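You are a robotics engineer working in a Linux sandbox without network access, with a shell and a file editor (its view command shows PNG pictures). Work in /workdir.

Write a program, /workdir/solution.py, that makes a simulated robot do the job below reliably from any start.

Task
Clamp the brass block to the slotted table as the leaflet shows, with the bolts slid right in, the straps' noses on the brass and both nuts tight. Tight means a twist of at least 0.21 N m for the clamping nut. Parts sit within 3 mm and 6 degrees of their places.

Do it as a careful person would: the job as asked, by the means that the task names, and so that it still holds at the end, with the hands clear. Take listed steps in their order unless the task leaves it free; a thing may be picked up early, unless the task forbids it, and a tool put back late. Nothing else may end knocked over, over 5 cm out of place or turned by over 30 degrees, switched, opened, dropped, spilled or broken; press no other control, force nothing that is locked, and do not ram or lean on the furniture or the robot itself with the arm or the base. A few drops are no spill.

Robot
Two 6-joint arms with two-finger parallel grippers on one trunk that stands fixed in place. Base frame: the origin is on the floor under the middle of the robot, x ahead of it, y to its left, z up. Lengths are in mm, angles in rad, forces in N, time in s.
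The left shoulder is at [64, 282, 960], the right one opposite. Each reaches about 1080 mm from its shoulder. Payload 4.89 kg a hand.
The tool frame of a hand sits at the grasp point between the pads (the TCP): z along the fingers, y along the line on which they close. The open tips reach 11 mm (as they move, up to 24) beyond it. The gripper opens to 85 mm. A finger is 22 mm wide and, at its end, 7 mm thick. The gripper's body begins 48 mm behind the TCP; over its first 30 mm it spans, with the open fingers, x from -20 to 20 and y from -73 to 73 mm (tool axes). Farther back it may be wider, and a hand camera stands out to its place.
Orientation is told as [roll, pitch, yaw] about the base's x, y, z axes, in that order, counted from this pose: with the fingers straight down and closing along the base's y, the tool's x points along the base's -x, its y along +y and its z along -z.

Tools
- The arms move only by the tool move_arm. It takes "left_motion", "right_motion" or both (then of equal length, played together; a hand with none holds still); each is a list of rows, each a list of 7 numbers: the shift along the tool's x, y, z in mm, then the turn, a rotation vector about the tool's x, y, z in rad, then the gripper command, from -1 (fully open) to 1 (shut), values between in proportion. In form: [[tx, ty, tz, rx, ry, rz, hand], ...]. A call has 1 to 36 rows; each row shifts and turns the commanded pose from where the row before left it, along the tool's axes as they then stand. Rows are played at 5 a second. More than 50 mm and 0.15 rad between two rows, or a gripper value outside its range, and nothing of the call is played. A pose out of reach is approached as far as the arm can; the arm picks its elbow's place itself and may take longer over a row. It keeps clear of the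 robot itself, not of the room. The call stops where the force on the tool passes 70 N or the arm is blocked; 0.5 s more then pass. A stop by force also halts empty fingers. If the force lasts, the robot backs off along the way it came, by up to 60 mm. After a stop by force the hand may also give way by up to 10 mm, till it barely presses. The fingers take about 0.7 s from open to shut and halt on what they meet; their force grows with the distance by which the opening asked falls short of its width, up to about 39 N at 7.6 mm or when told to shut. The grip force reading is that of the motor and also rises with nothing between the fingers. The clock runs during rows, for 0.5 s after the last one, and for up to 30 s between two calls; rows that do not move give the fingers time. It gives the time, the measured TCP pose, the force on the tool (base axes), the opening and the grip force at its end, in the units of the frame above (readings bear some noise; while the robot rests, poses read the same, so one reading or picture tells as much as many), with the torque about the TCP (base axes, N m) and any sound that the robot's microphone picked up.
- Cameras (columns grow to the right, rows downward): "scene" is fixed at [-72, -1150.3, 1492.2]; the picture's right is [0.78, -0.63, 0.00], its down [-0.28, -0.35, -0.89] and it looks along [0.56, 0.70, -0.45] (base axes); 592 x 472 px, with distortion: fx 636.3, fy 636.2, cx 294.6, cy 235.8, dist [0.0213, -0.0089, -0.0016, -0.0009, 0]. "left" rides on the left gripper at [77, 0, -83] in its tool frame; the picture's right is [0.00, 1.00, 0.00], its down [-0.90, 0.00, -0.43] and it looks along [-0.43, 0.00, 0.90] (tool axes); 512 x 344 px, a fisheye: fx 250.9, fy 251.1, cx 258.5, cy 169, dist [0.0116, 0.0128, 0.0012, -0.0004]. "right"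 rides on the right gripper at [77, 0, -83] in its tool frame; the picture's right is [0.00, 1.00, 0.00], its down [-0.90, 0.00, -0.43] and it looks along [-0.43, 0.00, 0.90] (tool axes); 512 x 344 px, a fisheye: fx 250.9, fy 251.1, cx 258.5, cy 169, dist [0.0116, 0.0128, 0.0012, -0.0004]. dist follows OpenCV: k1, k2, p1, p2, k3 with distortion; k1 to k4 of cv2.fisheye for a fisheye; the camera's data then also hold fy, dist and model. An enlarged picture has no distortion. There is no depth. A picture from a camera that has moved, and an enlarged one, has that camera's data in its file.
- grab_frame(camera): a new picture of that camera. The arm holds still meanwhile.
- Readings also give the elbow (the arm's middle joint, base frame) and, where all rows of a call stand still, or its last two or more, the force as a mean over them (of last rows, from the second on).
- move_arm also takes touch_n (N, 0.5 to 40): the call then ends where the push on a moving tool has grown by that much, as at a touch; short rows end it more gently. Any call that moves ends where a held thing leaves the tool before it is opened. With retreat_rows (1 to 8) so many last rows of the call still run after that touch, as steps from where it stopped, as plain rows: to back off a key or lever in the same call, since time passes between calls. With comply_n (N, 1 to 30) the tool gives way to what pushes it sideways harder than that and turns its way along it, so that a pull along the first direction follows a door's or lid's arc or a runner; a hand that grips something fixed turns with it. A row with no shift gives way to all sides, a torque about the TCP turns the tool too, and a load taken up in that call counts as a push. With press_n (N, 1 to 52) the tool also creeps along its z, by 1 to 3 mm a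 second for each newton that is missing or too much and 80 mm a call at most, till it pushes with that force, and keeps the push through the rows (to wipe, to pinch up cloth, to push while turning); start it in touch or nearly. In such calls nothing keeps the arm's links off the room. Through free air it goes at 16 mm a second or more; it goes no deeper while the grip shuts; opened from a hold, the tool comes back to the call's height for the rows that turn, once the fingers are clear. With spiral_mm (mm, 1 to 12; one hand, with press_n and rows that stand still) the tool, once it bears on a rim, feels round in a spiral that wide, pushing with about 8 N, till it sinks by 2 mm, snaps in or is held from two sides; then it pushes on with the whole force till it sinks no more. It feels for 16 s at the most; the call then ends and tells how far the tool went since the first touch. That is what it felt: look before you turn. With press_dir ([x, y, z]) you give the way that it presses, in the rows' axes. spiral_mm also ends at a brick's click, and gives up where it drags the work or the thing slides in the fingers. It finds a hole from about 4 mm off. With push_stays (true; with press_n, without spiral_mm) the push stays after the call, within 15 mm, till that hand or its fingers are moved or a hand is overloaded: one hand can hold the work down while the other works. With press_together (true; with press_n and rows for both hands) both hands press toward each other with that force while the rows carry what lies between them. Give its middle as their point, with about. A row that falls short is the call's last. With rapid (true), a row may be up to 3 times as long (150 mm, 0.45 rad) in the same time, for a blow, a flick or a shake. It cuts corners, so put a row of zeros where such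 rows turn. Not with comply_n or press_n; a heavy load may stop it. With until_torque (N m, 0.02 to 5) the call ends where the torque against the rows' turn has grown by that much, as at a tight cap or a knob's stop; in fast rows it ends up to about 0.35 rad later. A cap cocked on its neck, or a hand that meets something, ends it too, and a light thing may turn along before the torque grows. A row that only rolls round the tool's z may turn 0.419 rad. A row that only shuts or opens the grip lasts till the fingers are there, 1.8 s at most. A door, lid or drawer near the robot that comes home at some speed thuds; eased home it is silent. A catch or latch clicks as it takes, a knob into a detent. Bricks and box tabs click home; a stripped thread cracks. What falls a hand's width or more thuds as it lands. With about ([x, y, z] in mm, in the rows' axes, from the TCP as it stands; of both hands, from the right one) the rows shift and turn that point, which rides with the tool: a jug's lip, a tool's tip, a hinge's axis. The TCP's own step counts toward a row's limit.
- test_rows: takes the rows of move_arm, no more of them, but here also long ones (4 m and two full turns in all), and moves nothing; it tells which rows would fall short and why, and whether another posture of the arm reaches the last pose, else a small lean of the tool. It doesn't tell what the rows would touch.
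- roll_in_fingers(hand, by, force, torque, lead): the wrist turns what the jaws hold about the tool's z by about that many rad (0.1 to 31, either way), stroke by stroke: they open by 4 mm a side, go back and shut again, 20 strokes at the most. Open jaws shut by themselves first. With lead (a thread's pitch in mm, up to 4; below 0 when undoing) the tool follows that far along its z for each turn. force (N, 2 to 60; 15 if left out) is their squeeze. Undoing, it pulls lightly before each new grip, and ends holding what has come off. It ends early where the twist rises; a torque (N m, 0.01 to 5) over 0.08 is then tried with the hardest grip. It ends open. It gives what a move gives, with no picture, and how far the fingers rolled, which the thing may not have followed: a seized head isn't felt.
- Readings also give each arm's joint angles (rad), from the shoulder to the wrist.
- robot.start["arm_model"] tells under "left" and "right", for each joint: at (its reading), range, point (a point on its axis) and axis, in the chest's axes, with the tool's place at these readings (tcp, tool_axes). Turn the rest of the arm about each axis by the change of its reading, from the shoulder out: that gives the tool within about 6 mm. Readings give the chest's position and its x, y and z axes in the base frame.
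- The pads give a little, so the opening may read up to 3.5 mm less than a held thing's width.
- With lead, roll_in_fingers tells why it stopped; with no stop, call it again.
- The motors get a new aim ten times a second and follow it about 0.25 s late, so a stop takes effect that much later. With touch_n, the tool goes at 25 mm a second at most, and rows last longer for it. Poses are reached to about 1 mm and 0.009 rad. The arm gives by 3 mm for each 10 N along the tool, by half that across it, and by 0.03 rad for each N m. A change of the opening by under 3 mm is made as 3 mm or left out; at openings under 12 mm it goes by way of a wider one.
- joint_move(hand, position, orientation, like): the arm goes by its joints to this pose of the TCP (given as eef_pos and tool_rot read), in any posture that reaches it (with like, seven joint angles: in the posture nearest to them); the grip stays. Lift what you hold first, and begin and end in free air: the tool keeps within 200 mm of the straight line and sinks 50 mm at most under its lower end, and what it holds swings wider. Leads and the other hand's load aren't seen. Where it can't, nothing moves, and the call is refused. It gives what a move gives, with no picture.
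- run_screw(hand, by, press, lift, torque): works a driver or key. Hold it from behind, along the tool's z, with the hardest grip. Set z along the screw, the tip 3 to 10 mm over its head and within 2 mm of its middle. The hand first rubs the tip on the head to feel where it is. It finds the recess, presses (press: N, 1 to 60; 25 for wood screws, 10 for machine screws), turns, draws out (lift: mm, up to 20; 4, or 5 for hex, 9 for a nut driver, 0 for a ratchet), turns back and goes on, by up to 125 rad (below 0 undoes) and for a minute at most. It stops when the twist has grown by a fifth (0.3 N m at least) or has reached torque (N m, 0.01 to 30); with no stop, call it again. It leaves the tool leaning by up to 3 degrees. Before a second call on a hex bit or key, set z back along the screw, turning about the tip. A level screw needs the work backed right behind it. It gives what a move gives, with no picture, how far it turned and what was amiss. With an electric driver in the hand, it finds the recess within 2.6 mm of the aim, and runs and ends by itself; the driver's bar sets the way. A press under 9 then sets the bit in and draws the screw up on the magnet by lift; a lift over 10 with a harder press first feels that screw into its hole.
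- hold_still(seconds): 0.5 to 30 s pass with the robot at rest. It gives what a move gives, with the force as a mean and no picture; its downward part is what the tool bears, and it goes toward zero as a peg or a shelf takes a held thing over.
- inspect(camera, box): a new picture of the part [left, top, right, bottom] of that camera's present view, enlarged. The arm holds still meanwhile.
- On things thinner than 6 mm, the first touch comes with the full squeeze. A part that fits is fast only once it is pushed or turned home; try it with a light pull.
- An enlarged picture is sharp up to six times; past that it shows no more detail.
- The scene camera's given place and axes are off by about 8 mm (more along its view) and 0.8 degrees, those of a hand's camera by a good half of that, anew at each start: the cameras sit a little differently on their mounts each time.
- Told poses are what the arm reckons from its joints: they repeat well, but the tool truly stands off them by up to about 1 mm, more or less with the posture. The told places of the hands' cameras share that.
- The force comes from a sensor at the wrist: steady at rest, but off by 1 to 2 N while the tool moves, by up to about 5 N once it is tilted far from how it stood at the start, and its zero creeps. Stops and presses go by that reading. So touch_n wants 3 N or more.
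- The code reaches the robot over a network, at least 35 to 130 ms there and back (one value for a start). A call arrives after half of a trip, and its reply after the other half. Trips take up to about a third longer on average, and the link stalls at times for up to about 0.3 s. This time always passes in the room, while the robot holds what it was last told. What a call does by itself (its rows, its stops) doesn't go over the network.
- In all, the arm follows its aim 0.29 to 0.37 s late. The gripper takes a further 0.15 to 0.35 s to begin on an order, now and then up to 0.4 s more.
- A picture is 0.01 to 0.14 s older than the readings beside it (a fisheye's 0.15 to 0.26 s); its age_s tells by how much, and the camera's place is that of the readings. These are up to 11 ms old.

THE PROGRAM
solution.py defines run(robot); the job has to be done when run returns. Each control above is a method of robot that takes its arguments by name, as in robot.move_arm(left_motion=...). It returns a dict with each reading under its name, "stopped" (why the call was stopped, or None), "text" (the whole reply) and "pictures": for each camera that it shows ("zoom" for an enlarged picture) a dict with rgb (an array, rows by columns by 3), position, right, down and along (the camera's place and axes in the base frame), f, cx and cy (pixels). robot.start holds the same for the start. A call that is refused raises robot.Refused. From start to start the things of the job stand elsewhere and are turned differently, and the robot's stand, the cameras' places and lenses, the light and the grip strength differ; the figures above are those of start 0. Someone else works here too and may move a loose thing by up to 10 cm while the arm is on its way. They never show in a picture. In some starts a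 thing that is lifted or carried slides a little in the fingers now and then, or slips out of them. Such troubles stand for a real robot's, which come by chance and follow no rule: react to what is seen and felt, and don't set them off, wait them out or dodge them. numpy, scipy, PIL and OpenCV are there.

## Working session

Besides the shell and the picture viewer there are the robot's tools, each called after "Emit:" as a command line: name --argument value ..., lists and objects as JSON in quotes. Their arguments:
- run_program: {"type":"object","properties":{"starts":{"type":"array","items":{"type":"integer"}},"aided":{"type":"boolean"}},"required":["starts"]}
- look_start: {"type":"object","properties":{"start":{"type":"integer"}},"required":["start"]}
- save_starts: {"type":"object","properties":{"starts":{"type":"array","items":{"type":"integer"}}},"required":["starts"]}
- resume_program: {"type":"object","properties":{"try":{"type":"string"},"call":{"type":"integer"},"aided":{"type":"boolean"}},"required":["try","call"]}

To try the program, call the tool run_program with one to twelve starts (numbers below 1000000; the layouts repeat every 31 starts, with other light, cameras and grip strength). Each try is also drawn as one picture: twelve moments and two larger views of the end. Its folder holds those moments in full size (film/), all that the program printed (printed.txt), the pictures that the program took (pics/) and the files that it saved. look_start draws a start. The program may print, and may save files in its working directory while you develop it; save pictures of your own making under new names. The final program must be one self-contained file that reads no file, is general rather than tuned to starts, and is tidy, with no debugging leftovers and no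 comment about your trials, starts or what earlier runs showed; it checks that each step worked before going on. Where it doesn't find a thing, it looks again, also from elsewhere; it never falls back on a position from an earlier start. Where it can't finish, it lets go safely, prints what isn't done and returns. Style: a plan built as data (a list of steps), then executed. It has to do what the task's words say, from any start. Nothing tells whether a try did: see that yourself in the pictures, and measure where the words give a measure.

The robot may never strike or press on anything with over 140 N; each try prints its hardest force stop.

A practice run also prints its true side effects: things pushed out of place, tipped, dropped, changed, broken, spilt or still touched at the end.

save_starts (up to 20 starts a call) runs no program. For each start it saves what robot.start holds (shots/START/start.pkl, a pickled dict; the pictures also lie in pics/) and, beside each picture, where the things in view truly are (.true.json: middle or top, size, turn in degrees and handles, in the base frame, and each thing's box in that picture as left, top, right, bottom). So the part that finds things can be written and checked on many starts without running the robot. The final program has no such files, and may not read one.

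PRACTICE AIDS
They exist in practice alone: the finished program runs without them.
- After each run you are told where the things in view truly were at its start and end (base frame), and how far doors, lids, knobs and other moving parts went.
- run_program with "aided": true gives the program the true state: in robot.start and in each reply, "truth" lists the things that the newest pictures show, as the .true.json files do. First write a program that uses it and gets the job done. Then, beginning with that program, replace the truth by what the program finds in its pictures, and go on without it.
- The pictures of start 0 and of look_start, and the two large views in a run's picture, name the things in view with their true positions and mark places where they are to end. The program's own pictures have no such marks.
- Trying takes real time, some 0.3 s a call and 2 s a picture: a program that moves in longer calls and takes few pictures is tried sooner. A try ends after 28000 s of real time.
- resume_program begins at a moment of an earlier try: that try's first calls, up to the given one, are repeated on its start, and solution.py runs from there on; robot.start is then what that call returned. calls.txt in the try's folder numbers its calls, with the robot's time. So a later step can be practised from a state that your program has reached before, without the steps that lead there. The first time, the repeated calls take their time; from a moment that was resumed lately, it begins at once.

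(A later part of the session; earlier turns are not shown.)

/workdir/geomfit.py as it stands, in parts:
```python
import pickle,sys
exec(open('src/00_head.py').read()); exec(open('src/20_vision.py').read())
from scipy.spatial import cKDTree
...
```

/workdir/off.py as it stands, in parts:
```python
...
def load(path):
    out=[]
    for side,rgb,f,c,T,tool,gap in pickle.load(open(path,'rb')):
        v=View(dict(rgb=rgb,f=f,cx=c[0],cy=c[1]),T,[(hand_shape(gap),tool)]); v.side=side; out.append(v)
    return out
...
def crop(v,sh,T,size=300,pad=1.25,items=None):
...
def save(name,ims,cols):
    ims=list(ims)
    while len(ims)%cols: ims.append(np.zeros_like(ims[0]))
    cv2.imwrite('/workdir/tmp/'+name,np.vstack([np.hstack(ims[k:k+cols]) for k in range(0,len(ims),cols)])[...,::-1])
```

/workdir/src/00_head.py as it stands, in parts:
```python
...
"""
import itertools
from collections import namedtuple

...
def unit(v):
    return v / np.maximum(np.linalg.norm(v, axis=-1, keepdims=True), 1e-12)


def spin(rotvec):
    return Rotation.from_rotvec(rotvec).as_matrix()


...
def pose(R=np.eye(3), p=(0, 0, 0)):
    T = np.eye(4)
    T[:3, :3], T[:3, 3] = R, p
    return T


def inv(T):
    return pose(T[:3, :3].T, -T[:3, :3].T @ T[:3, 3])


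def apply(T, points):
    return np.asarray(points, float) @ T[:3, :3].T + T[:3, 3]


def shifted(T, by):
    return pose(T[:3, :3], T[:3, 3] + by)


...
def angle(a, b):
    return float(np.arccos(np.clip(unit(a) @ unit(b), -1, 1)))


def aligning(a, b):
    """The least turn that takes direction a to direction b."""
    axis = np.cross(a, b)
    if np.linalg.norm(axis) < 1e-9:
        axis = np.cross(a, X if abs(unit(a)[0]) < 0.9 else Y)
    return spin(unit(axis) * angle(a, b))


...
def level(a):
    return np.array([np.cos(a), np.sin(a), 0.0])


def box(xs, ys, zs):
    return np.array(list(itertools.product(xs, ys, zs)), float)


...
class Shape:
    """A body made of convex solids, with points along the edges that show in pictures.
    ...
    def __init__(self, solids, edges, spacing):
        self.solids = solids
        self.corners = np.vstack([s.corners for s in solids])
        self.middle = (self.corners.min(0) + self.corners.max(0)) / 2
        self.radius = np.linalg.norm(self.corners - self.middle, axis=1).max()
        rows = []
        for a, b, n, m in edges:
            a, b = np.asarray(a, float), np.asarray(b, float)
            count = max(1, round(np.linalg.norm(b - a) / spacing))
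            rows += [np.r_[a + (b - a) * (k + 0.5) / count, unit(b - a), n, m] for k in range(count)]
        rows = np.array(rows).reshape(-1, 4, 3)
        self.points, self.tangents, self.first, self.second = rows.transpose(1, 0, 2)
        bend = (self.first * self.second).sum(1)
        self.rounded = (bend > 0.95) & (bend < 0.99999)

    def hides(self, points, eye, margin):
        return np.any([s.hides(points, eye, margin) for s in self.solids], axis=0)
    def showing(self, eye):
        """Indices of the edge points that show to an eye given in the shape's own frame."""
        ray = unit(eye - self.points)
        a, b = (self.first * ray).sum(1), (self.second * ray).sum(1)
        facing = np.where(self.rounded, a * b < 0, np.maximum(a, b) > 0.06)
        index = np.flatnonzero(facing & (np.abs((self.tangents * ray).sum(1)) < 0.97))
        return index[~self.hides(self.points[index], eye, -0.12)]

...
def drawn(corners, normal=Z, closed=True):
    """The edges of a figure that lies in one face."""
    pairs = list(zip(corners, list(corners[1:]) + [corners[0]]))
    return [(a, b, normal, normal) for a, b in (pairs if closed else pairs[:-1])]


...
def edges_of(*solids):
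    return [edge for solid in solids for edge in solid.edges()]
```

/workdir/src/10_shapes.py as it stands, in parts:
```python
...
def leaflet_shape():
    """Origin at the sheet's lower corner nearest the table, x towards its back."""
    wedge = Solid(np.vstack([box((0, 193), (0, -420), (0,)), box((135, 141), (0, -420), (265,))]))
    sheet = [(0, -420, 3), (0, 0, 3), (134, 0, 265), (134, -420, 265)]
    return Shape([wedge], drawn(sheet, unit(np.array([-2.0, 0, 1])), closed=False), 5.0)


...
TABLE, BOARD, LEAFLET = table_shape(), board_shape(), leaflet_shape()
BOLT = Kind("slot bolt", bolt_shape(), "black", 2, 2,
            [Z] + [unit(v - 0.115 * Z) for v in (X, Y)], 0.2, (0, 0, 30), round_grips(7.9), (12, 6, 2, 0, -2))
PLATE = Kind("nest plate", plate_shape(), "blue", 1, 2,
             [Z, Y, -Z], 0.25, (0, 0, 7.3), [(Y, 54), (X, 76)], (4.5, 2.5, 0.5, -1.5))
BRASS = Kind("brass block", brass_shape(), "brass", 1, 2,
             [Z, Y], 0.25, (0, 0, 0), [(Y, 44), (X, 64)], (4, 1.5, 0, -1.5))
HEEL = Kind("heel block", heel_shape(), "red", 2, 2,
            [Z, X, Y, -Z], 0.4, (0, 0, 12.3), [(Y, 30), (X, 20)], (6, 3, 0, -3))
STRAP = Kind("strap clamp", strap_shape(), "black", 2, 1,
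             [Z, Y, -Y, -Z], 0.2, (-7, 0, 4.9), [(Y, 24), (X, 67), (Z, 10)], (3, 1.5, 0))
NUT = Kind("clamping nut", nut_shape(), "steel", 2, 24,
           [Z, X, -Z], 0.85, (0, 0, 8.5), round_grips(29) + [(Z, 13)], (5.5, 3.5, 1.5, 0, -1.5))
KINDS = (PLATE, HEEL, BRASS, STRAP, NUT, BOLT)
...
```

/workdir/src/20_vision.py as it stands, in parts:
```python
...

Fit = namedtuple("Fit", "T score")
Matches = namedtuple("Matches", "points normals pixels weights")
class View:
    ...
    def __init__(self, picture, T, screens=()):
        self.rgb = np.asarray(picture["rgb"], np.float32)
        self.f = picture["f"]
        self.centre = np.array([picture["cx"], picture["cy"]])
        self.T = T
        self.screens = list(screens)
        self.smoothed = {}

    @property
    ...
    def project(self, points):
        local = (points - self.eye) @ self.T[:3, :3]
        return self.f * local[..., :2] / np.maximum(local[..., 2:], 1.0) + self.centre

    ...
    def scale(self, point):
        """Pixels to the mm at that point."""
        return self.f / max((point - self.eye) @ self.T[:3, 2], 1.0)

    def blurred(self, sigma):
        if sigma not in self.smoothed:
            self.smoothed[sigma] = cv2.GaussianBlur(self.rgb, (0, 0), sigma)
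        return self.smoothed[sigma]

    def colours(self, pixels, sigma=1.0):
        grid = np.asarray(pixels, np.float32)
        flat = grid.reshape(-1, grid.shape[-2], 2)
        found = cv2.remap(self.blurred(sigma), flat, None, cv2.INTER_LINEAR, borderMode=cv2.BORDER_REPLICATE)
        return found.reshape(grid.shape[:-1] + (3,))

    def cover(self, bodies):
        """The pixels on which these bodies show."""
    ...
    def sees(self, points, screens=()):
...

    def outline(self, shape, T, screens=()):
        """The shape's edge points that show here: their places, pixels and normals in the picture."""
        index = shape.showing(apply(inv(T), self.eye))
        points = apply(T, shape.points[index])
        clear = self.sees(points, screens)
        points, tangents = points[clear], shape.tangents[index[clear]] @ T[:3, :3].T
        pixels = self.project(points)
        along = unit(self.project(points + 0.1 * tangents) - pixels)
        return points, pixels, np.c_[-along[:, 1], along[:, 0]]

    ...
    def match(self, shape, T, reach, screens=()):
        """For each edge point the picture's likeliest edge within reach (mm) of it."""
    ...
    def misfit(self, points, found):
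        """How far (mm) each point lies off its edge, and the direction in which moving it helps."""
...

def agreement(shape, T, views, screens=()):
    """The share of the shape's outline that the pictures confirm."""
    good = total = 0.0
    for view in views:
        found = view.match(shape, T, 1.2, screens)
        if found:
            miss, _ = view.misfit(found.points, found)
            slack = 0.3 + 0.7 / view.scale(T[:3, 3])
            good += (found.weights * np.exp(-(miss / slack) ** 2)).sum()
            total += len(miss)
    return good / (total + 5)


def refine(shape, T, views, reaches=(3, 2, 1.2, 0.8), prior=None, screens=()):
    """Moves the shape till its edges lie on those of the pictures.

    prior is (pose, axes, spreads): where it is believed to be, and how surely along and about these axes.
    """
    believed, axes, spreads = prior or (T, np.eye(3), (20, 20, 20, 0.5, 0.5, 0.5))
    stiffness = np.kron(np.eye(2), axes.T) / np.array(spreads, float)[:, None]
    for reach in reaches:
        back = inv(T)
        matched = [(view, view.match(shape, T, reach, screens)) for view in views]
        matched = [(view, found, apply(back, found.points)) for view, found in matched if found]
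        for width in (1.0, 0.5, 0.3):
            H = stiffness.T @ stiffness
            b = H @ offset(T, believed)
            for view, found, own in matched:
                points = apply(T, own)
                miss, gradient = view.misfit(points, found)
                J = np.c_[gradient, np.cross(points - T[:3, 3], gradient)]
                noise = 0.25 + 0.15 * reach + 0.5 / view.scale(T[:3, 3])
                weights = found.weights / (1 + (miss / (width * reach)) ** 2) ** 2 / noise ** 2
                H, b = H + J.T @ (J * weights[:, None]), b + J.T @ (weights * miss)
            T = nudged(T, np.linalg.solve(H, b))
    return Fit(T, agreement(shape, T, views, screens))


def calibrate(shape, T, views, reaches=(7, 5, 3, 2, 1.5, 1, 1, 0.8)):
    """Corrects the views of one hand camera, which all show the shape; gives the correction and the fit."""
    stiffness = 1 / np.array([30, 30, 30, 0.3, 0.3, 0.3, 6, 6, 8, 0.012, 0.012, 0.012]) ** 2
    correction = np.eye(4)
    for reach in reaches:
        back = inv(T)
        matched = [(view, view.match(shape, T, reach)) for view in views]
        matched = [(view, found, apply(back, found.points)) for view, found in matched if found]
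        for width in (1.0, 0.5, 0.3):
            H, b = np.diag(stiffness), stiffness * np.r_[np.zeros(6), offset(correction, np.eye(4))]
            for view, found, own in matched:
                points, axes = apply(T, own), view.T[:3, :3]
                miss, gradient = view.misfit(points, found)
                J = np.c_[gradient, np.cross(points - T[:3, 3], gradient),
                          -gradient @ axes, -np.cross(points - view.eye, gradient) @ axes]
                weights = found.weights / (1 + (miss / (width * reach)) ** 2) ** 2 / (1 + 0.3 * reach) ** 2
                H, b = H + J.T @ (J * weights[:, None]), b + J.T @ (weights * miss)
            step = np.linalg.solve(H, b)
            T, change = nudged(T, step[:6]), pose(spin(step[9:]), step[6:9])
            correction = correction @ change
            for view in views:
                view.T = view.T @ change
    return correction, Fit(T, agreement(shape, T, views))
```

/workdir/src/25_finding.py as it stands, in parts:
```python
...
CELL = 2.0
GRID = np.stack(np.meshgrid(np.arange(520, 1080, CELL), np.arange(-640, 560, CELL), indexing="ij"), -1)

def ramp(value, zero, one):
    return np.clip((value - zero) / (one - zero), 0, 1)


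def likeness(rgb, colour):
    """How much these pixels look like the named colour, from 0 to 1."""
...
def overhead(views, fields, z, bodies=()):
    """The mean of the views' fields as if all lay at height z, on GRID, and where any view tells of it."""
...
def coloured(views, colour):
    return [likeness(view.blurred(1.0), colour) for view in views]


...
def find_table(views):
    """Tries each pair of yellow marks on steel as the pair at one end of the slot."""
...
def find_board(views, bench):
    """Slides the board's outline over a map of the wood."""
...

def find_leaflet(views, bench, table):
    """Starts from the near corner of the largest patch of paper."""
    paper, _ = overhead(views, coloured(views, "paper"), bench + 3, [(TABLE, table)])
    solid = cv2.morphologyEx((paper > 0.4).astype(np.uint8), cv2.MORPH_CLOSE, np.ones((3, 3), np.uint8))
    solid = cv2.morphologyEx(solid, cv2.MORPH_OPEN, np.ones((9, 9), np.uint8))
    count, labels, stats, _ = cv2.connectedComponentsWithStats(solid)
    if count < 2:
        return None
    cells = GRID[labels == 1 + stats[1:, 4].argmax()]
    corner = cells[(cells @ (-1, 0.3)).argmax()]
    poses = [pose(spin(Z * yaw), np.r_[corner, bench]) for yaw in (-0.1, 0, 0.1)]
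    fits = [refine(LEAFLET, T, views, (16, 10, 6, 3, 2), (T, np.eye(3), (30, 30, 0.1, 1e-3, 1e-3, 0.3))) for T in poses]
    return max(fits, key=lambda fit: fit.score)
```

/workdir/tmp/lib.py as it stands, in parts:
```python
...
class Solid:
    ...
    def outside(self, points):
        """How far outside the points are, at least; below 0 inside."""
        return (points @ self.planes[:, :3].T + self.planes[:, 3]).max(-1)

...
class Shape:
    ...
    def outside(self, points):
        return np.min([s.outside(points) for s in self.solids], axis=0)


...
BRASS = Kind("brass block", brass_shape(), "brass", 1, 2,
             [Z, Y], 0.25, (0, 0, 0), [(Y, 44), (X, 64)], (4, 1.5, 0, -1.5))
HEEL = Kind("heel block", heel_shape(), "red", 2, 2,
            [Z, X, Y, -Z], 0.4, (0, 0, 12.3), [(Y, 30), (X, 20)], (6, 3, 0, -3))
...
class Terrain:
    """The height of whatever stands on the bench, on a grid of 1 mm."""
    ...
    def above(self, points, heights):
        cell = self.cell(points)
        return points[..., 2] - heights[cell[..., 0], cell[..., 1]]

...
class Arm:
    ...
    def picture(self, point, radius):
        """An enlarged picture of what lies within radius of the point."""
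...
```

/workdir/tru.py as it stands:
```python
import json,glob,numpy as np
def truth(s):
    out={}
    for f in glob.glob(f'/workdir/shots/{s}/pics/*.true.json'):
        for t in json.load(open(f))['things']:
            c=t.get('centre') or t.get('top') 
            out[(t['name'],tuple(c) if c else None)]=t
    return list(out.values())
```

View /workdir/tmp/a.png

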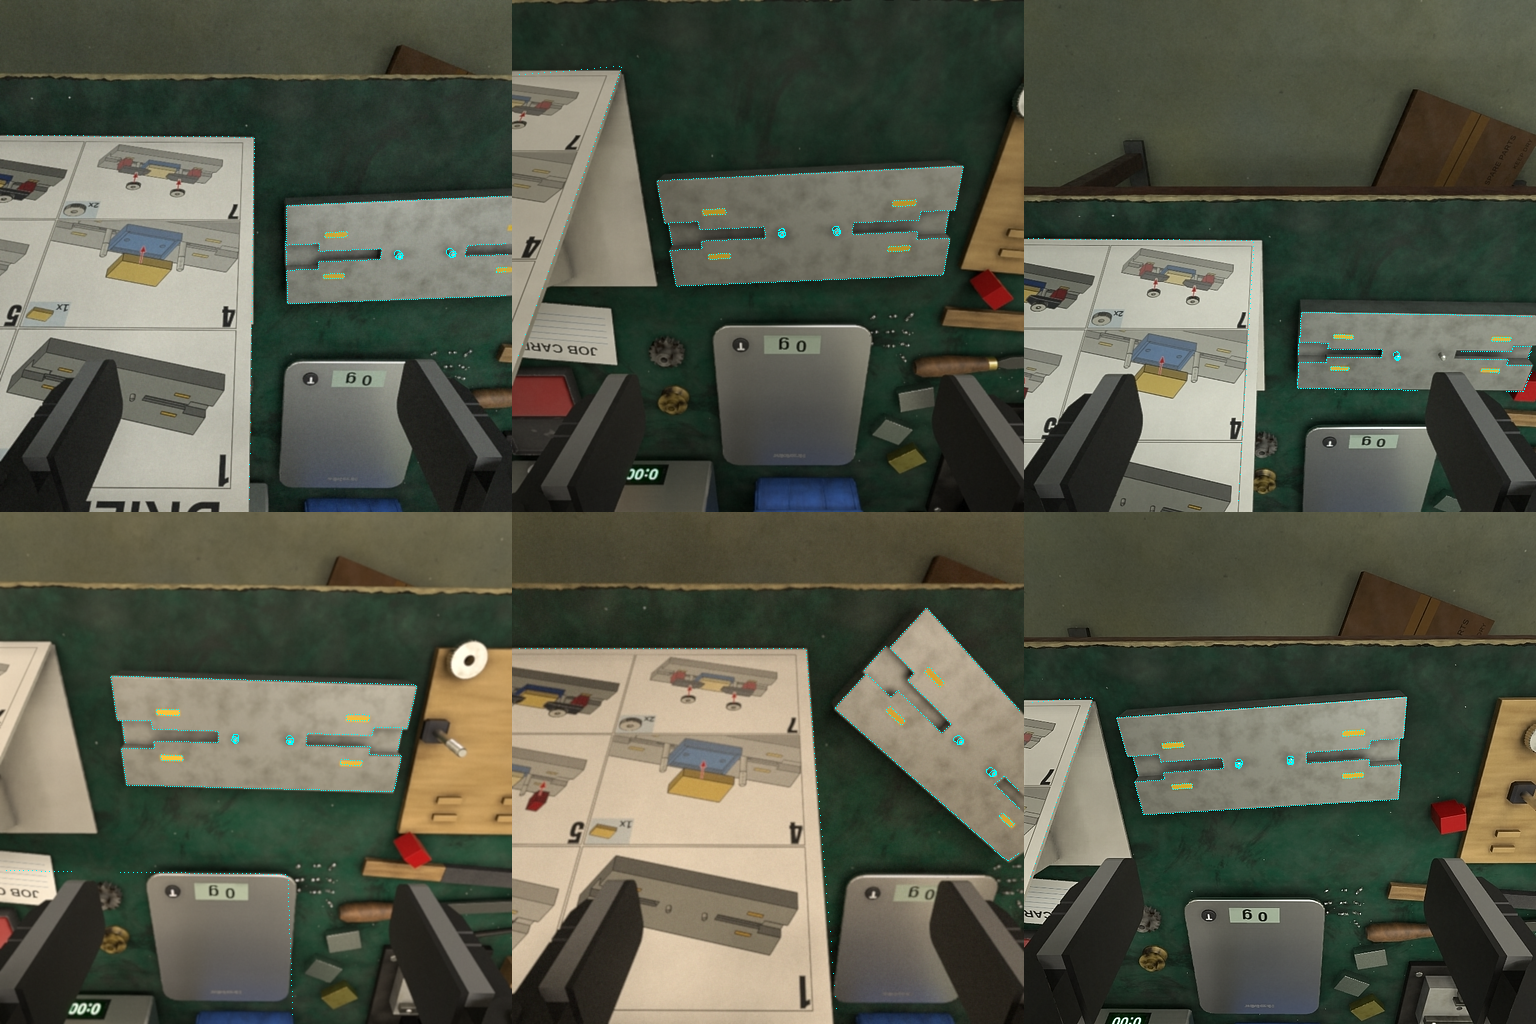

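View /workdir/tmp/b.png

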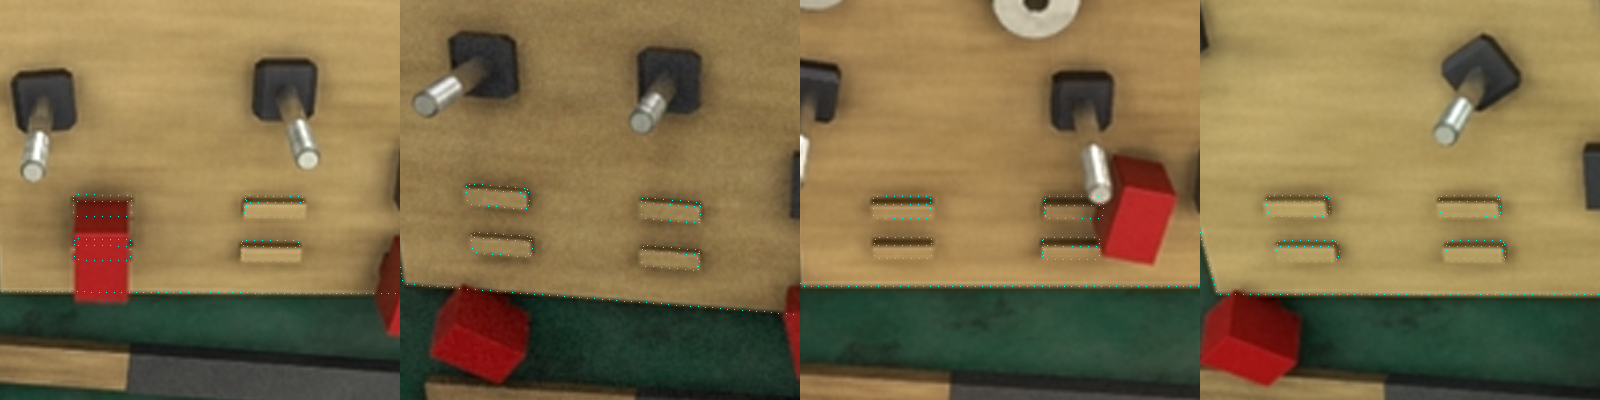

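```bash
cd /workdir && python3 - <<'E'
s=open('src/25_finding.py').read()
a=s.index('def find_leaflet')
s=s[:a]+'''def find_leaflet(views, bench, table):
    """Fits its outline to that of the paper, starting from the near corner of each large patch."""
    masks = [cv2.morphologyEx(paper * ~view.cover([(TABLE, table)]), cv2.MORPH_CLOSE, np.ones((7, 7)))
             for view, paper in zip(views, coloured(views, "paper"))]
    plain = [view.painted(np.dstack([150 * mask] * 3)) for view, mask in zip(views, masks)]
    patches = cv2.morphologyEx((overhead(views, masks, bench + 3)[0] > 0.4).astype(np.uint8), cv2.MORPH_OPEN,
                               np.ones((9, 9)))
    count, labels, stats, _ = cv2.connectedComponentsWithStats(patches)
    fits = []
    for cells in (GRID[labels == k] for k in range(1, count) if stats[k, 4] * CELL ** 2 > 5000):
        for yaw in (-0.1, 0, 0.1):
            T = pose(spin(Z * yaw), np.r_[cells[(cells @ (-1, 0.3)).argmax()], bench])
            fits.append(refine(LEAFLET, T, plain, (20, 12, 6, 3), (T, np.eye(3), (30, 30, 0.1, 1e-3, 1e-3, 0.3))))
    return max(fits, key=lambda fit: fit.merit, default=None)


def spots(kind, views, bench, bodies):
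    """Places that have the kind's colour on a patch of its size, the likeliest first."""
    field, _ = overhead(views, coloured(views, kind.colour), bench + 14, bodies)
    size = kind.shape.solids[0].radius / CELL
    peak = cv2.GaussianBlur(field, (0, 0), 0.45 * size) - 0.8 * cv2.GaussianBlur(field, (0, 0), 1.1 * size)
    tops = (peak == cv2.dilate(peak, np.ones((9, 9)))) & (peak > 0.12)
    return GRID[tops][np.argsort(-peak[tops])]


@functools.cache
def attitudes(name):
    """The ways in which a part of this kind may be turned as it lies."""
    kind = next(kind for kind in KINDS if kind.name == name)
    turns = []
    for k, up in enumerate(kind.rests):
        leans = [np.zeros(3)] + [kind.lean * level(a) for a in np.arange(4) * np.pi / 2 if kind.lean and k == 0]
        yaws = np.arange(0, 360 / (kind.alike if abs(up[2]) > 0.99 else 1), 12 if kind.shape.radius < 32 else 7.5)
        turns += [spin(Z * yaw) @ spin(lean) @ aligning(up, Z) for lean in leans for yaw in np.radians(yaws)]
    return np.array(turns)


def colour_share(kind, T, views, screens=()):
    """How much of the part shows in its proper colour."""
    body = kind.shape.solids[0]
    points = apply(T, body.middle + 0.75 * (body.corners - body.middle))
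    points = np.vstack([points, (points + np.roll(points, len(points) // 3, 0)) / 2])
    seen = [view.colours(view.project(points)[None])[0][view.sees(points, screens)] for view in views]
    return likeness(np.vstack(seen), kind.colour).sum() / (sum(map(len, seen)) + 1)


def recognise(kind, views, spot, ground, screens=(), reach=8.0, tries=8):
    """The pose near the spot that explains the pictures best, of all in which such a part may lie."""
    shape, middle = kind.shape, np.r_[spot, ground + 10]
    probes = middle + box((-15, 15), (-15, 15), (0,))
    views = [view for view in views if view.sees(probes, screens).sum() > 1]
    views = sorted(views, key=lambda view: np.linalg.norm(view.eye - middle))[:3]
    if not views:
        return None
    shifts = box(*[np.arange(-reach, reach + 0.1, 2.0)] * 2, (0,))
    moves = [np.rint(view.project(middle + shifts) - view.project(middle)).astype(int) for view in views]
    maps = [view.edge_maps(round(1.2 * view.scale(middle))) for view in views]
    guesses = []
    for R in attitudes(kind.name):
        T = pose(R, np.r_[spot - (R @ shape.solids[0].middle)[:2], ground - (shape.corners @ R[2]).min()])
        merit = np.zeros(len(shifts))
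        for view, move, edges in zip(views, moves, maps):
            _, pixels, normals = view.outline(shape, T, rough=True)
            bins = np.rint(np.arctan2(normals[:, 1], normals[:, 0]) / np.pi * len(edges)).astype(int) % len(edges)
            at = np.clip(np.rint(pixels).astype(int) + move[:, None], 0, np.array(edges.shape[:0:-1]) - 1)
            merit += (edges[bins, at[..., 1], at[..., 0]] - 0.3).sum(1)
        guesses.append((merit.max(), shifted(T, shifts[merit.argmax()])))
    tried = []
    for _, T in sorted(guesses, key=lambda guess: -guess[0]):
        if len(tried) < tries and all(turn_between(kind, T, other) > 0.3 for other in tried):
            tried.append(T)
    fits = [refine(shape, T, views, (3, 2.2, 1.5, 1), (T, np.eye(3), (20, 20, 3, 0.15, 0.15, 0.3)), screens)
            for T in tried]
    best = max(fits, key=lambda fit: fit.merit)
    return best._replace(score=best.score * ramp(colour_share(kind, best.T, views, screens), 0.2, 0.55))


def alike_poses(kind, T):
    """All the poses in which the part looks as it does at T."""
    return [T @ pose(spin(Z * 2 * np.pi * k / kind.alike)) for k in range(kind.alike)]


def turn_between(kind, A, B):
    turn = A[:3, :3].T @ B[:3, :3]
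    yaws = 2 * np.pi * np.arange(kind.alike) / kind.alike
    traces = turn[2, 2] + np.cos(yaws) * (turn[0, 0] + turn[1, 1]) + np.sin(yaws) * (turn[1, 0] - turn[0, 1])
    return float(np.arccos(np.clip((traces.max() - 1) / 2, -1, 1)))


'''
open('src/25_finding.py','w').write(s)

s=open('src/00_head.py').read()
s=s.replace("import itertools\n","import copy\nimport functools\nimport itertools\n")
s=s.replace('''        self.rounded = (bend > 0.95) & (bend < 0.99999)
''','''        self.rounded = (bend > 0.95) & (bend < 0.99999)
        self.roughly = functools.cache(lambda way: self.showing(self.middle + 300 * unit(np.array(way, float)))[::2])
''')
open('src/00_head.py','w').write(s)

s=open('src/20_vision.py').read()
s=s.replace('"T score")','"T score merit")')
s=s.replace("        self.smoothed = {}\n","        self.cache = {}\n")
s=s.replace('''        if sigma not in self.smoothed:
            self.smoothed[sigma] = cv2.GaussianBlur(self.rgb, (0, 0), sigma)
        return self.smoothed[sigma]
''','''        if sigma not in self.cache:
            self.cache[sigma] = cv2.GaussianBlur(self.rgb, (0, 0), sigma)
        return self.cache[sigma]

    def painted(self, rgb):
        """The same view with other pixels."""
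        view = copy.copy(self)
        view.rgb, view.cache = np.asarray(rgb, np.float32), {}
        return view

    def edge_maps(self, slack):
        """For each of twelve directions, how plain an edge across it is, within slack pixels."""
        if ("edges", slack) not in self.cache:
            image = self.blurred(1.0)
            dy, dx = np.gradient(image, axis=(0, 1))
            xx, xy, yy = (dx * dx).sum(2), (dx * dy).sum(2), (dy * dy).sum(2)
            contrast = np.sqrt(xx + yy) * 1.3 / (1.6 + 0.02 * cv2.erode(image.mean(2), np.ones((5, 5))))
            ridge = contrast > 0.8 * cv2.dilate(contrast, np.ones((3, 3)))
            plain, twice = ridge * contrast ** 2 / (contrast ** 2 + 2), np.arctan2(2 * xy, xx - yy)
            disc = cv2.getStructuringElement(cv2.MORPH_ELLIPSE, (2 * slack + 1,) * 2)
            maps = [cv2.dilate(plain * ramp(np.cos(twice - k * np.pi / 6), 0.6, 0.9), disc) for k in range(12)]
            self.cache["edges", slack] = np.array([cv2.GaussianBlur(m, (0, 0), 0.5 + slack / 2) for m in maps])
        return self.cache["edges", slack]
''')
s=s.replace('''    def outline(self, shape, T, screens=()):
        """The shape's edge points that show here: their places, pixels and normals in the picture."""
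        index = shape.showing(apply(inv(T), self.eye))
        points = apply(T, shape.points[index])
        clear = self.sees(points, screens)
        points, tangents = points[clear], shape.tangents[index[clear]] @ T[:3, :3].T
''','''    def outline(self, shape, T, screens=(), rough=False):
        """The shape's edge points that show here: their places, pixels and normals in the picture."""
        eye = apply(inv(T), self.eye)
        if rough:
            index = shape.roughly(tuple(np.rint(6 * unit(eye - shape.middle)).astype(int)))
        else:
            index = shape.showing(eye)
            index = index[self.sees(apply(T, shape.points[index]), screens)]
        points, tangents = apply(T, shape.points[index]), shape.tangents[index] @ T[:3, :3].T
''')
s=s.replace('''def agreement(shape, T, views, screens=()):
    """The share of the shape's outline that the pictures confirm."""''','''def judged(shape, T, views, screens=()):
    """The score is the share of the shape's outline that the pictures confirm; the merit also counts its length."""''')
s=s.replace("    return good / (total + 5)\n","    return Fit(T, good / (total + 5), good - 0.35 * total)\n")
s=s.replace("Fit(T, agreement(shape, T, views, screens))","judged(shape, T, views, screens)").replace("Fit(T, agreement(shape, T, views))","judged(shape, T, views)")
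open('src/20_vision.py','w').write(s)

s=open('src/25_finding.py').read()
r='''def ramp(value, zero, one):
    return np.clip((value - zero) / (one - zero), 0, 1)


'''
s=s.replace(r,'')
open('src/25_finding.py','w').write(s)
s=open('src/00_head.py').read()
s=s.replace("def spin(rotvec):",r+"def spin(rotvec):")
open('src/00_head.py','w').write(s)

s=open('src/10_shapes.py').read()
s=s.replace('''    sheet = [(0, -420, 3), (0, 0, 3), (134, 0, 265), (134, -420, 265)]
    return Shape([wedge], drawn(sheet, unit(np.array([-2.0, 0, 1])), closed=False), 5.0)''','''    return Shape([wedge], edges_of(wedge), 5.0)''')
s=s.replace("[Z] + [unit(v - 0.115 * Z) for v in (X, Y)], 0.2,","[Z] + [unit(v + 0.115 * Z) for v in (X, Y)], 0,")
s=s.replace("[Z, Y, -Z], 0.25,","[Z, -Z], 0.2,").replace("[Z, Y], 0.25,","[Z, Y], 0.2,").replace("[Z, X, Y, -Z], 0.4,","[Z, X, Y, -Z], 0.35,")
s=s.replace("[Z, Y, -Y, -Z], 0.2,","[Z, Y, -Y, -Z], 0,")
s=s.replace("[Z, X, -Z], 0.85,","[Z, unit(Z + 0.45 * X), unit(Z + X), X, -Z], 0,")
open('src/10_shapes.py','w').write(s)
E
cat > t3.py <<'E'
from off import *
ims=[]
S=[int(a) for a in sys.argv[1:]] or (0,2,3,5,6,7,11,13,15,19)
for s in S:
    V=load(f'runs/007_start{s}/log.pkl'); tr=truth(s); t0=time.time()
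    f=find_table(V[:3]); bench=780
    V=V[3:]
    b=find_board(V,bench); dz=b.T[2,3]-789; bench+=dz
    ter=Terrain(bench,[(BOARD,b.T)])
    for kind in KINDS:
        T=[t for t in tr if t['name']==kind.name]
        sp=spots(kind,V,bench,[(TABLE,f.T)])
        out=[]
        for i,p in enumerate(sp[:6]):
            t0=time.time()
            g=np.r_[p,0]+box((-8,0,8),(-8,0,8),(0,)); ground=-ter.above(g,ter.top).mean()
            fit=recognise(kind,V,p,ground)
            if fit is None: continue
            m=apply(fit.T,kind.shape.middle); t=min(T,key=lambda t:np.linalg.norm(t['centre']-m))
            d=np.linalg.norm((t['centre']-m)[:2]); tilt=np.degrees(angle(fit.T[:3,2],Z))
            if d<16: out.append('[%d OK %.2f d%.0f t%.0f/%.0f]'%(i,fit.score,d,tilt,t['tilt']))
            elif fit.score>.3: out.append('[%d no %.2f]'%(i,fit.score))
        print(s,kind.name[:8],len(sp),*out,'%.1fs'%(time.time()-t0))
E
python3 t3.py 0 2 3
```

```text
0 nest pla 1 [0 OK 0.74 d8 t1/0] 0.6s
0 heel blo 3 [0 OK 0.62 d8 t179/0] [1 OK 0.85 d8 t1/0] [2 no 0.60] 0.1s
0 brass bl 17 [0 OK 0.68 d11 t12/12] [1 no 0.33] [2 no 0.34] [3 no 0.52] [4 no 0.35] [5 no 0.37] 0.3s
0 strap cl 10 [0 no 0.47] [1 no 0.51] [2 no 0.52] [3 no 0.51] [4 OK 0.81 d8 t2/0] [5 no 0.35] 0.1s
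0 clamping 66 [0 no 0.58] [1 no 0.38] [2 no 0.33] [4 no 0.32] [5 OK 0.78 d8 t5/0] 0.2s
0 slot bol 45 [0 no 0.31] [2 no 0.38] [4 no 0.32] [5 no 0.31] 0.1s
2 nest pla 1 [0 OK 0.65 d8 t1/0] 0.5s
2 heel blo 4 [0 OK 0.76 d8 t18/19] [1 no 0.53] [2 OK 0.70 d7 t1/0] 0.1s
2 brass bl 17 [0 OK 0.62 d8 t14/15] [2 no 0.49] [3 no 0.40] [4 no 0.45] [5 no 0.43] 0.2s
2 strap cl 15 [0 no 0.44] [1 no 0.50] [2 no 0.51] [5 no 0.42] 0.1s
2 clamping 40 [0 OK 0.77 d4 t3/0] [1 OK 0.61 d6 t7/0] [2 no 0.37] [3 no 0.40] [4 no 0.37] [5 no 0.36] 0.2s
2 slot bol 65 [0 no 0.32] [1 no 0.50] [3 no 0.33] [4 no 0.40] 0.2s
3 nest pla 1 [0 OK 0.75 d6 t1/0] 0.6s
3 heel blo 3 [0 OK 0.70 d6 t88/90] [1 no 0.50] [2 OK 0.45 d15 t19/8] 0.3s
3 brass bl 24 [0 no 0.38] [1 no 0.32] [2 no 0.55] [3 OK 0.79 d5 t12/12] [5 no 0.38] 0.2s
3 strap cl 8 [0 no 0.57] [1 no 0.55] [3 no 0.36] [4 OK 0.81 d6 t2/0] [5 OK 0.84 d5 t1/0] 0.3s
3 clamping 64 [0 OK 0.64 d5 t1/0] [1 OK 0.68 d6 t4/0] [2 no 0.44] [3 no 0.42] [4 no 0.52] [5 no 0.56] 0.2s
3 slot bol 24 [0 no 0.33] [1 no 0.35] [2 no 0.34] [4 no 0.33] [5 no 0.36] 0.1s
```

```bash
cd /workdir && python3 - <<'E'
s=open('src/20_vision.py').read()
a=s.index('def judged'); b=s.index('def refine')
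s=s[:a]+'''def judged(shape, T, views, screens=()):
    """How well the pictures confirm the shape's outline.

    score is the share confirmed, weakest that of the worst side, and merit also counts the length.
    """
    good, total = np.zeros((2, 8))
    for view in views:
        found = view.match(shape, T, 1.2, screens)
        if found:
            miss, _ = view.misfit(found.points, found)
            slack = 0.3 + 0.7 / view.scale(T[:3, 3])
            x, y, _ = (found.points - apply(T, shape.middle)).T
            side = (np.arctan2(y, x) * 4 / np.pi).astype(int) % 8 if False else np.floor(np.arctan2(y, x) * 4 / np.pi).astype(int) % 8
            good += np.bincount(side, found.weights * np.exp(-(miss / slack) ** 2), 8)
            total += np.bincount(side, minlength=8)
    return Fit(T, good.sum() / (total.sum() + 5), ((good + 1) / (total + 2)).min(), good.sum() - 0.35 * total.sum())


'''.replace("(np.arctan2(y, x) * 4 / np.pi).astype(int) % 8 if False else ","")+s[b:]
s=s.replace('"T score merit")','"T score weakest merit")')
open('src/20_vision.py','w').write(s)
E
cat > t3.py <<'E'
from off import *
ims=[]
S=[int(a) for a in sys.argv[1:]] or (0,2,3,5,6,7,11,13,15,19)
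for s in S:
    V=load(f'runs/007_start{s}/log.pkl'); tr=truth(s); t0=time.time()
    f=find_table(V[:3]); bench=780
    V=V[3:]
    b=find_board(V,bench); C,b=calibrate(BOARD,b.T,V,(2,1.5,1)); bench=b.T[2,3]-9
    ter=Terrain(bench,[(BOARD,b.T)]); known=[(TABLE,f.T)]; line=[]
    for kind in KINDS:
        T=[t for t in tr if t['name']==kind.name]
        sp=spots(kind,V,bench,known)
        sp=[p for p in sp if BOARD.outside(apply(inv(b.T),np.r_[p,bench+5]))<130]
        out=[];fits=[]
        for i,p in enumerate(sp[:12]):
            g=np.r_[p,0]+box((-8,0,8),(-8,0,8),(0,)); ground=-ter.above(g,ter.top).mean()
            fit=recognise(kind,V,p,ground)
            if fit is None: continue
            m=apply(fit.T,kind.shape.middle); t=min(T,key=lambda t:np.linalg.norm(t['centre']-m))
            d=np.linalg.norm((t['centre']-m)[:2]); tilt=np.degrees(angle(fit.T[:3,2],Z))
            if d<16: out.append('[%d OK %.2f %.2f t%.0f/%.0f]'%(i,fit.score,fit.weakest,tilt,t['tilt'])); known.append((kind.shape,fit.T))
            elif fit.score>.4: out.append('(%d %.2f %.2f)'%(i,fit.score,fit.weakest))
        print(s,kind.name[:5],len(sp),*out)
    print('%.1fs'%(time.time()-t0))
E
python3 t3.py 0 2 3 5
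```

```text
0 nest  1 [0 OK 0.75 0.66 t1/0]
0 heel  2 [0 OK 0.43 0.36 t89/0] [1 OK 0.85 0.74 t1/0]
0 brass 16 [0 OK 0.68 0.31 t12/12] (3 0.51 0.27) (8 0.48 0.12)
0 strap 5 (0 0.48 0.26) (1 0.51 0.24) [2 OK 0.82 0.70 t2/0] [3 OK 0.84 0.71 t1/0]
0 clamp 46 [1 OK 0.80 0.68 t5/0] [2 OK 0.76 0.73 t3/0] (3 0.41 0.33) (5 0.57 0.12) (7 0.62 0.11) (10 0.42 0.22)
0 slot  25 [3 OK 0.64 0.44 t1/0] [4 OK 0.59 0.53 t1/0]
12.5s
2 nest  1 [0 OK 0.73 0.57 t1/0]
2 heel  2 [0 OK 0.76 0.45 t18/19] [1 OK 0.75 0.33 t1/0]
2 brass 11 [0 OK 0.75 0.58 t15/15] (1 0.51 0.25) (4 0.48 0.31) (7 0.46 0.13)
2 strap 5 (0 0.55 0.27) (1 0.52 0.20) [2 OK 0.79 0.64 t1/0] [3 OK 0.71 0.53 t4/0]
2 clamp 13 [0 OK 0.76 0.54 t3/0] [1 OK 0.78 0.68 t3/0] (2 0.42 0.12)
2 slot  20 (0 0.47 0.38) [4 OK 0.59 0.40 t1/0] [5 OK 0.57 0.41 t0/0]
10.5s
3 nest  1 [0 OK 0.75 0.52 t1/0]
3 heel  2 [0 OK 0.70 0.33 t88/90] [1 OK 0.45 0.07 t89/8]
3 brass 18 (1 0.52 0.38) [2 OK 0.79 0.61 t12/12] (9 0.43 0.04)
3 strap 7 (0 0.57 0.27) (1 0.55 0.26) [2 OK 0.81 0.71 t2/0] [4 OK 0.84 0.73 t1/0]
3 clamp 34 [0 OK 0.64 0.49 t3/0] [1 OK 0.68 0.48 t4/0] (2 0.47 0.25) (3 0.53 0.12) (4 0.58 0.16) (5 0.44 0.17) (6 0.48 0.09)
3 slot  10 [2 OK 0.63 0.43 t1/0] [4 OK 0.61 0.53 t0/0]
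10.2s
5 nest  1 [0 OK 0.68 0.53 t1/0]
5 heel  2 [0 OK 0.75 0.44 t21/22] [1 OK 0.67 0.49 t87/90]
5 brass 17 (0 0.55 0.05) (1 0.41 0.08) [7 OK 0.70 0.61 t14/13] (8 0.40 0.09) (11 0.45 0.05)
5 strap 5 (0 0.45 0.18) (1 0.47 0.29) [2 OK 0.82 0.64 t2/0] [3 OK 0.81 0.71 t0/0]
5 clamp 28 [0 OK 0.72 0.53 t3/0] [1 OK 0.72 0.61 t39/0] (7 0.57 0.18) (8 0.57 0.17) (10 0.42 0.17)
5 slot  12 [5 OK 0.63 0.46 t0/0] [6 OK 0.66 0.55 t1/0]
9.6s
```

```bash
cd /workdir && cat > t4.py <<'E'
from off import *
ims=[]
for s in (0,3):
    V=load(f'runs/007_start{s}/log.pkl')[3:]; tr=truth(s)
    b=find_board(V,780); C,b=calibrate(BOARD,b.T,V,(2,1.5,1)); bench=b.T[2,3]-9
    ter=Terrain(bench,[(BOARD,b.T)])
    for p in spots(HEEL,V,bench,[])[:2]:
        g=np.r_[p,0]+box((-8,0,8),(-8,0,8),(0,)); ground=-ter.above(g,ter.top).mean()
        fit=recognise(HEEL,V,p,ground)
        print(s,p,ground-bench,fit.score,apply(fit.T,HEEL.shape.middle)-[0,0,bench])
        if fit.score<.5: ims+=[crop(v,HEEL.shape,fit.T,260,1.7) for v in V]
save('a.png',ims,6)
E
python3 t4.py
```

```text
0 [888.   8.] 10.827513908889046 0.43298755016247586 [879.86  12.02  20.22]
0 [904. 132.] 6.6014396901390455 0.8483627553295658 [891.17 133.19  24.29]
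3 [976. -60.] 2.0584306525961438e-05 0.7045537136604436 [977.37 -58.7   10.31]
3 [880. 558.] 2.0584306525961438e-05 0.5073140084070312 [879.94 548.6   14.17]
```

View /workdir/tmp/a.png

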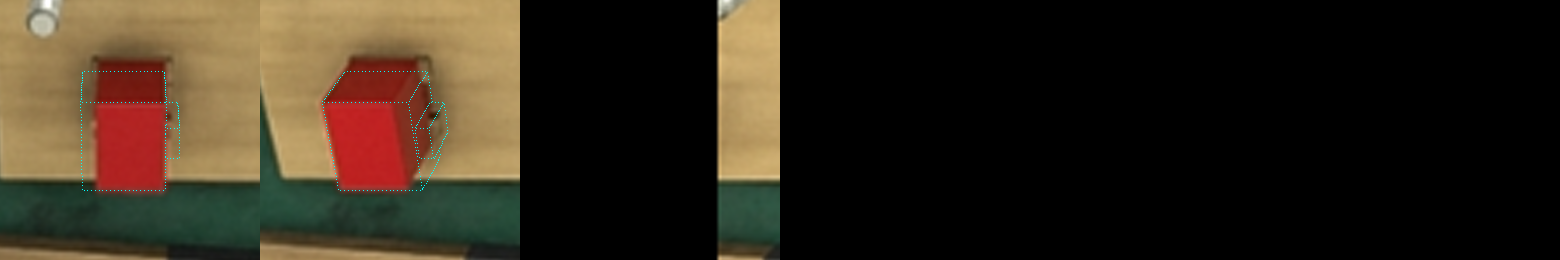

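```bash
cd /workdir && python3 - <<'E'
s=open('src/25_finding.py').read()
s=s.replace('''    return GRID[tops][np.argsort(-peak[tops])]
''','''    return [np.r_[place, bench + 14] for place in GRID[tops][np.argsort(-peak[tops])]]
''')
s=s.replace('''def recognise(kind, views, spot, ground, screens=(), reach=8.0, tries=8):''','''def recognise(kind, views, spot, terrain, screens=(), reach=8.0, tries=8):''')
s=s.replace('''    shape, middle = kind.shape, np.r_[spot, ground + 10]
    probes = middle + box((-15, 15), (-15, 15), (0,))
''','''    shape, body = kind.shape, kind.shape.solids[0]
    probes = spot + box((-10, 10), (-10, 10), (0,))
''')
s=s.replace("view.eye - middle))[:3]","view.eye - spot))[:3]")
s=s.replace('''view.project(middle + shifts) - view.project(middle))''','''view.project(spot + shifts) - view.project(spot))''').replace("view.scale(middle)","view.scale(spot)")
s=s.replace('''    guesses = []
''','''    sight = np.mean([(view.eye - spot) / (view.eye - spot)[2] for view in views], axis=0)
    ground = spot[2] - terrain.above(probes, terrain.top).mean()
    guesses = []
''')
s=s.replace('''        T = pose(R, np.r_[spot - (R @ shape.solids[0].middle)[:2], ground - (shape.corners @ R[2]).min()])
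''','''        height = ground + ((body.middle - shape.corners) @ R[2]).max()
        T = pose(R, spot + sight * (height - spot[2]) - R @ body.middle)
''')
s=s.replace("(20, 20, 3, 0.15, 0.15, 0.3)","(20, 20, 5, 0.15, 0.15, 0.3)")
s=s.replace("    return best._replace(score=best.score * ramp(colour_share(kind, best.T, views, screens), 0.2, 0.55))",
"    return best._replace(score=best.score * ramp(best.weakest, -0.3, 0.4)\n                         * ramp(colour_share(kind, best.T, views, screens), 0.2, 0.55))")
open('src/25_finding.py','w').write(s)
s=open('t3.py').read()
s=s.replace("np.r_[p,bench+5]","p").replace("            g=np.r_[p,0]+box((-8,0,8),(-8,0,8),(0,)); ground=-ter.above(g,ter.top).mean()\n","").replace("p,ground)","p,ter)")
s=s.replace("out.append('[%d OK %.2f %.2f t%.0f/%.0f]'%(i,fit.score,fit.weakest,tilt,t['tilt']))","out.append('[%d %.2f%s]'%(i,fit.score,'' if abs(tilt-t['tilt'])<7 else ' T%.0f/%.0f'%(tilt,t['tilt'])))").replace("'(%d %.2f %.2f)'%(i,fit.score,fit.weakest)","'(%.2f)'%(fit.score)")
s=s.replace("print(s,kind.name[:5],len(sp),*out)","line+=[kind.name[:4],*out]").replace("print('%.1fs'%(time.time()-t0))","print(s,*line)")
open('t3.py','w').write(s)
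E
python3 t3.py
```

```text
0 nest [0 0.75] heel [0 0.85] [1 0.85] bras [0 0.58] stra (0.41) [2 0.82] [3 0.84] clam [1 0.78] [2 0.77] (0.41) slot [3 0.65] [4 0.59]
2 nest [0 0.73] heel [0 0.76] [1 0.66] bras [0 0.75] stra (0.45) [2 0.79] [3 0.71] clam [0 0.75] [1 0.77] (0.49) slot [4 0.60] [5 0.58]
3 nest [0 0.75] heel [0 0.63] [1 0.83] bras (0.60) [2 0.79] (0.45) stra (0.47) (0.44) [2 0.81] (0.45) [4 0.83] clam [0 0.64] [1 0.68] (0.40) slot [2 0.62] [4 0.61]
5 nest [0 0.68] heel [0 0.75] [1 0.67] bras [7 0.62] stra [2 0.82] [3 0.82] clam [0 0.77] [1 0.71] (0.40) slot [5 0.63] [6 0.67]
6 nest [0 0.79] heel [0 0.66] [1 0.83] bras [0 0.87] (0.44) (0.50) stra (0.42) [1 0.82] (0.45) [3 0.83] (0.45) clam [0 0.72] [1 0.72] (0.42) slot (0.42) [4 0.66] [5 0.65]
7 nest [0 0.74] heel [0 0.69] [1 0.75] bras [2 0.79] (0.57) stra (0.49) [1 0.84] [2 0.84] clam [1 0.63] [2 0.65] (0.50) slot [4 0.62] [5 0.57]
11 nest [0 0.78 T179/0] heel [0 0.62] [1 0.76] bras [0 0.67] (0.44) stra (0.42) [1 0.73] [3 0.70] clam [0 0.75] [1 0.69 T7/0] slot [5 0.54] [6 0.59] (0.42)
13 nest [0 0.80] heel [0 0.83] [1 0.76] bras [0 0.72] (0.63) stra (0.45) [1 0.84] [2 0.83] (0.43) clam [0 0.66] [1 0.69] slot [2 0.61] [6 0.55]
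15 nest [0 0.82] heel [0 0.64] [1 0.77] bras [0 0.88] (0.57) stra (0.52) [1 0.84] (0.51) [3 0.84] (0.40) clam [0 0.71] [1 0.69] slot (0.48) [5 0.63] [6 0.62]
19 nest [0 0.68] heel [0 0.82] [1 0.73] bras [0 0.77] stra [2 0.82] [3 0.59 T8/0] clam [0 0.68] [3 0.69] (0.49) slot [3 0.53] [5 0.45]
```

```bash
cd /workdir && cat > t4.py <<'E'
from off import *
def st(c):
    c=c.reshape(-1,3)+4
    return np.array([np.median(np.log(c[:,0]/c[:,1])),np.median(np.log(c[:,2]/c[:,1])),np.median(c[:,1])])
for s in (0,2,3,5,6,7,11,13,15,19):
    V=load(f'runs/007_start{s}/log.pkl')[3:]; tr=truth(s)
    b=find_board(V,780); C,b=calibrate(BOARD,b.T,V,(2,1.5,1)); bench=b.T[2,3]-9
    ter=Terrain(bench,[(BOARD,b.T)])
    P=apply(b.T,box(np.linspace(-160,160,20),np.linspace(-80,80,10),(0,)))
    w=st(np.vstack([v.colours(v.project(P)[None])[0][v.sees(P)] for v in V]))
    t=[t for t in tr if t['name']==BRASS.name][0]; o=[]
    for p in [p for p in spots(BRASS,V,bench,[]) if BOARD.outside(apply(inv(b.T),p))<130][:10]:
        fit=recognise(BRASS,V,p,ter)
        if fit and fit.score>.45:
            P=apply(fit.T,box(np.linspace(-25,25,8),np.linspace(-16,16,6),(7,)))
            ok=np.linalg.norm((fit.T[:3,3]-t['centre'])[:2])<16
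            o.append(('OK' if ok else str(apply(inv(b.T),fit.T[:3,3]).round()))+' '.join(str(st(v.colours(v.project(P)[None])[0][v.sees(P)])-w*[1,1,0]) for v in V[1:] if v.sees(P).sum()>9))
    print(s,w,*o)
E
python3 t4.py | sed 's/  */ /g'
```

```text
0 [ 0.16 -0.42 158.94] OK[ -0.16 0.05 258.4 ] [ -0.16 0.3 258.67]
2 [ 0.17 -0.43 120.6 ] OK[ -0.05 -0.2 141.75] [ -0.07 -0.16 165.91]
3 [ 0.21 -0.46 138.56] [-109. 184. -6.][ 0.03 -0.02 70.5 ] [ 0.03 -0.06 82.09] OK[ -0.04 -0.2 153.57] [ -0.04 -0.18 189.18]
5 [ 0.13 -0.45 155.26] OK[ -0.13 0.39 258.7 ] [ -0.15 0.31 258.23]
6 [ 0.14 -0.43 151.68] OK[ -0.05 -0.19 148.24] [ -0.05 -0.17 181. ] [-283. 52. 13.][ 0.12 0.02 108.36]
7 [ 0.25 -0.48 141.26] OK[ -0.24 0.02 255.88] [ -0.25 0.15 258.45] [-27. 163. 4.][ 0.05 0.02 104.18]
11 [ 0.21 -0.43 138.76] OK[ -0.21 0.18 257.98] [ -0.2 0.11 256.45]
13 [ 0.16 -0.42 134.1 ] OK[ -0.06 -0.13 214.34] [ -0.04 -0.17 180.08] [-126. 155. -3.][ 0.03 -0.07 72.94] [ 0.03 -0.05 81.22]
15 [ 0.2 -0.44 140.22] OK[ -0.05 -0.19 154.9 ] [ -0.05 -0.17 173.52] [-73. 177. 1.][ 0.04 0.02 104.64] [ 0.04 0.02 105.79]
19 [ 0.22 -0.42 147.08] OK[ -0.06 -0.11 203.06] [ -0.17 -0.02 246.71]
```

```bash
cd /workdir && head -c 900 runs/007_start0/printed.txt; head -30 runs/007_start0/calls.txt | cut -c1-200
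```

```text
right [ 739. -341. 1063.] None [-0.118 -0.194 -0.027 -0.003  0.     0.002] (array([164.94643494]), array([-0.08077129])) [-0.082, 0.408, 0.0, 1.293, 1.758, 1.571, -0.084]
right [ 739. -191. 1063.] None [-0.218 -0.294  0.173 -0.003  0.     0.002] (array([135.28516383]), array([0.1416431])) [0.141, 0.492, 0.0, 1.168, 1.714, 1.581, 0.14]
right [ 739.  -41. 1063.] None [-0.218 -1.394  0.373 -0.003  0.     0.002] (array([79.65874875]), array([0.34303823])) [0.342, 0.665, 0.0, 0.892, 1.607, 1.592, 0.339]
left [ 740.   19. 1062.] None [-0.325  0.344 -0.833 -0.001  0.    -0.003] (array([70.46066987]), array([-0.36703083])) [0.368, 0.7, 0.0, 0.84, 1.593, 1.59, 0.363]
left [ 740.  159. 1062.] None [-0.025  0.344 -0.533 -0.001  0.    -0.003] (array([126.14070485]), array([-0.18359072])) [0.183, 0.522, 0.0, 1.127, 1.705, 1.58, 0.18]
left [ 740.  299. 1062.] None [-0.125  0.244 -0.233 -0.001 -0.002 -1 4.2 s move_arm
2 4.2 s inspect
3 7.4 s move_arm
4 7.5 s inspect
5 10.7 s move_arm
6 10.7 s inspect
7 16.7 s move_arm
8 21.7 s move_arm
9 21.8 s inspect
10 25.0 s move_arm
11 25.0 s inspect
12 28.2 s move_arm
13 28.3 s inspect
14 32.6 s move_arm
```

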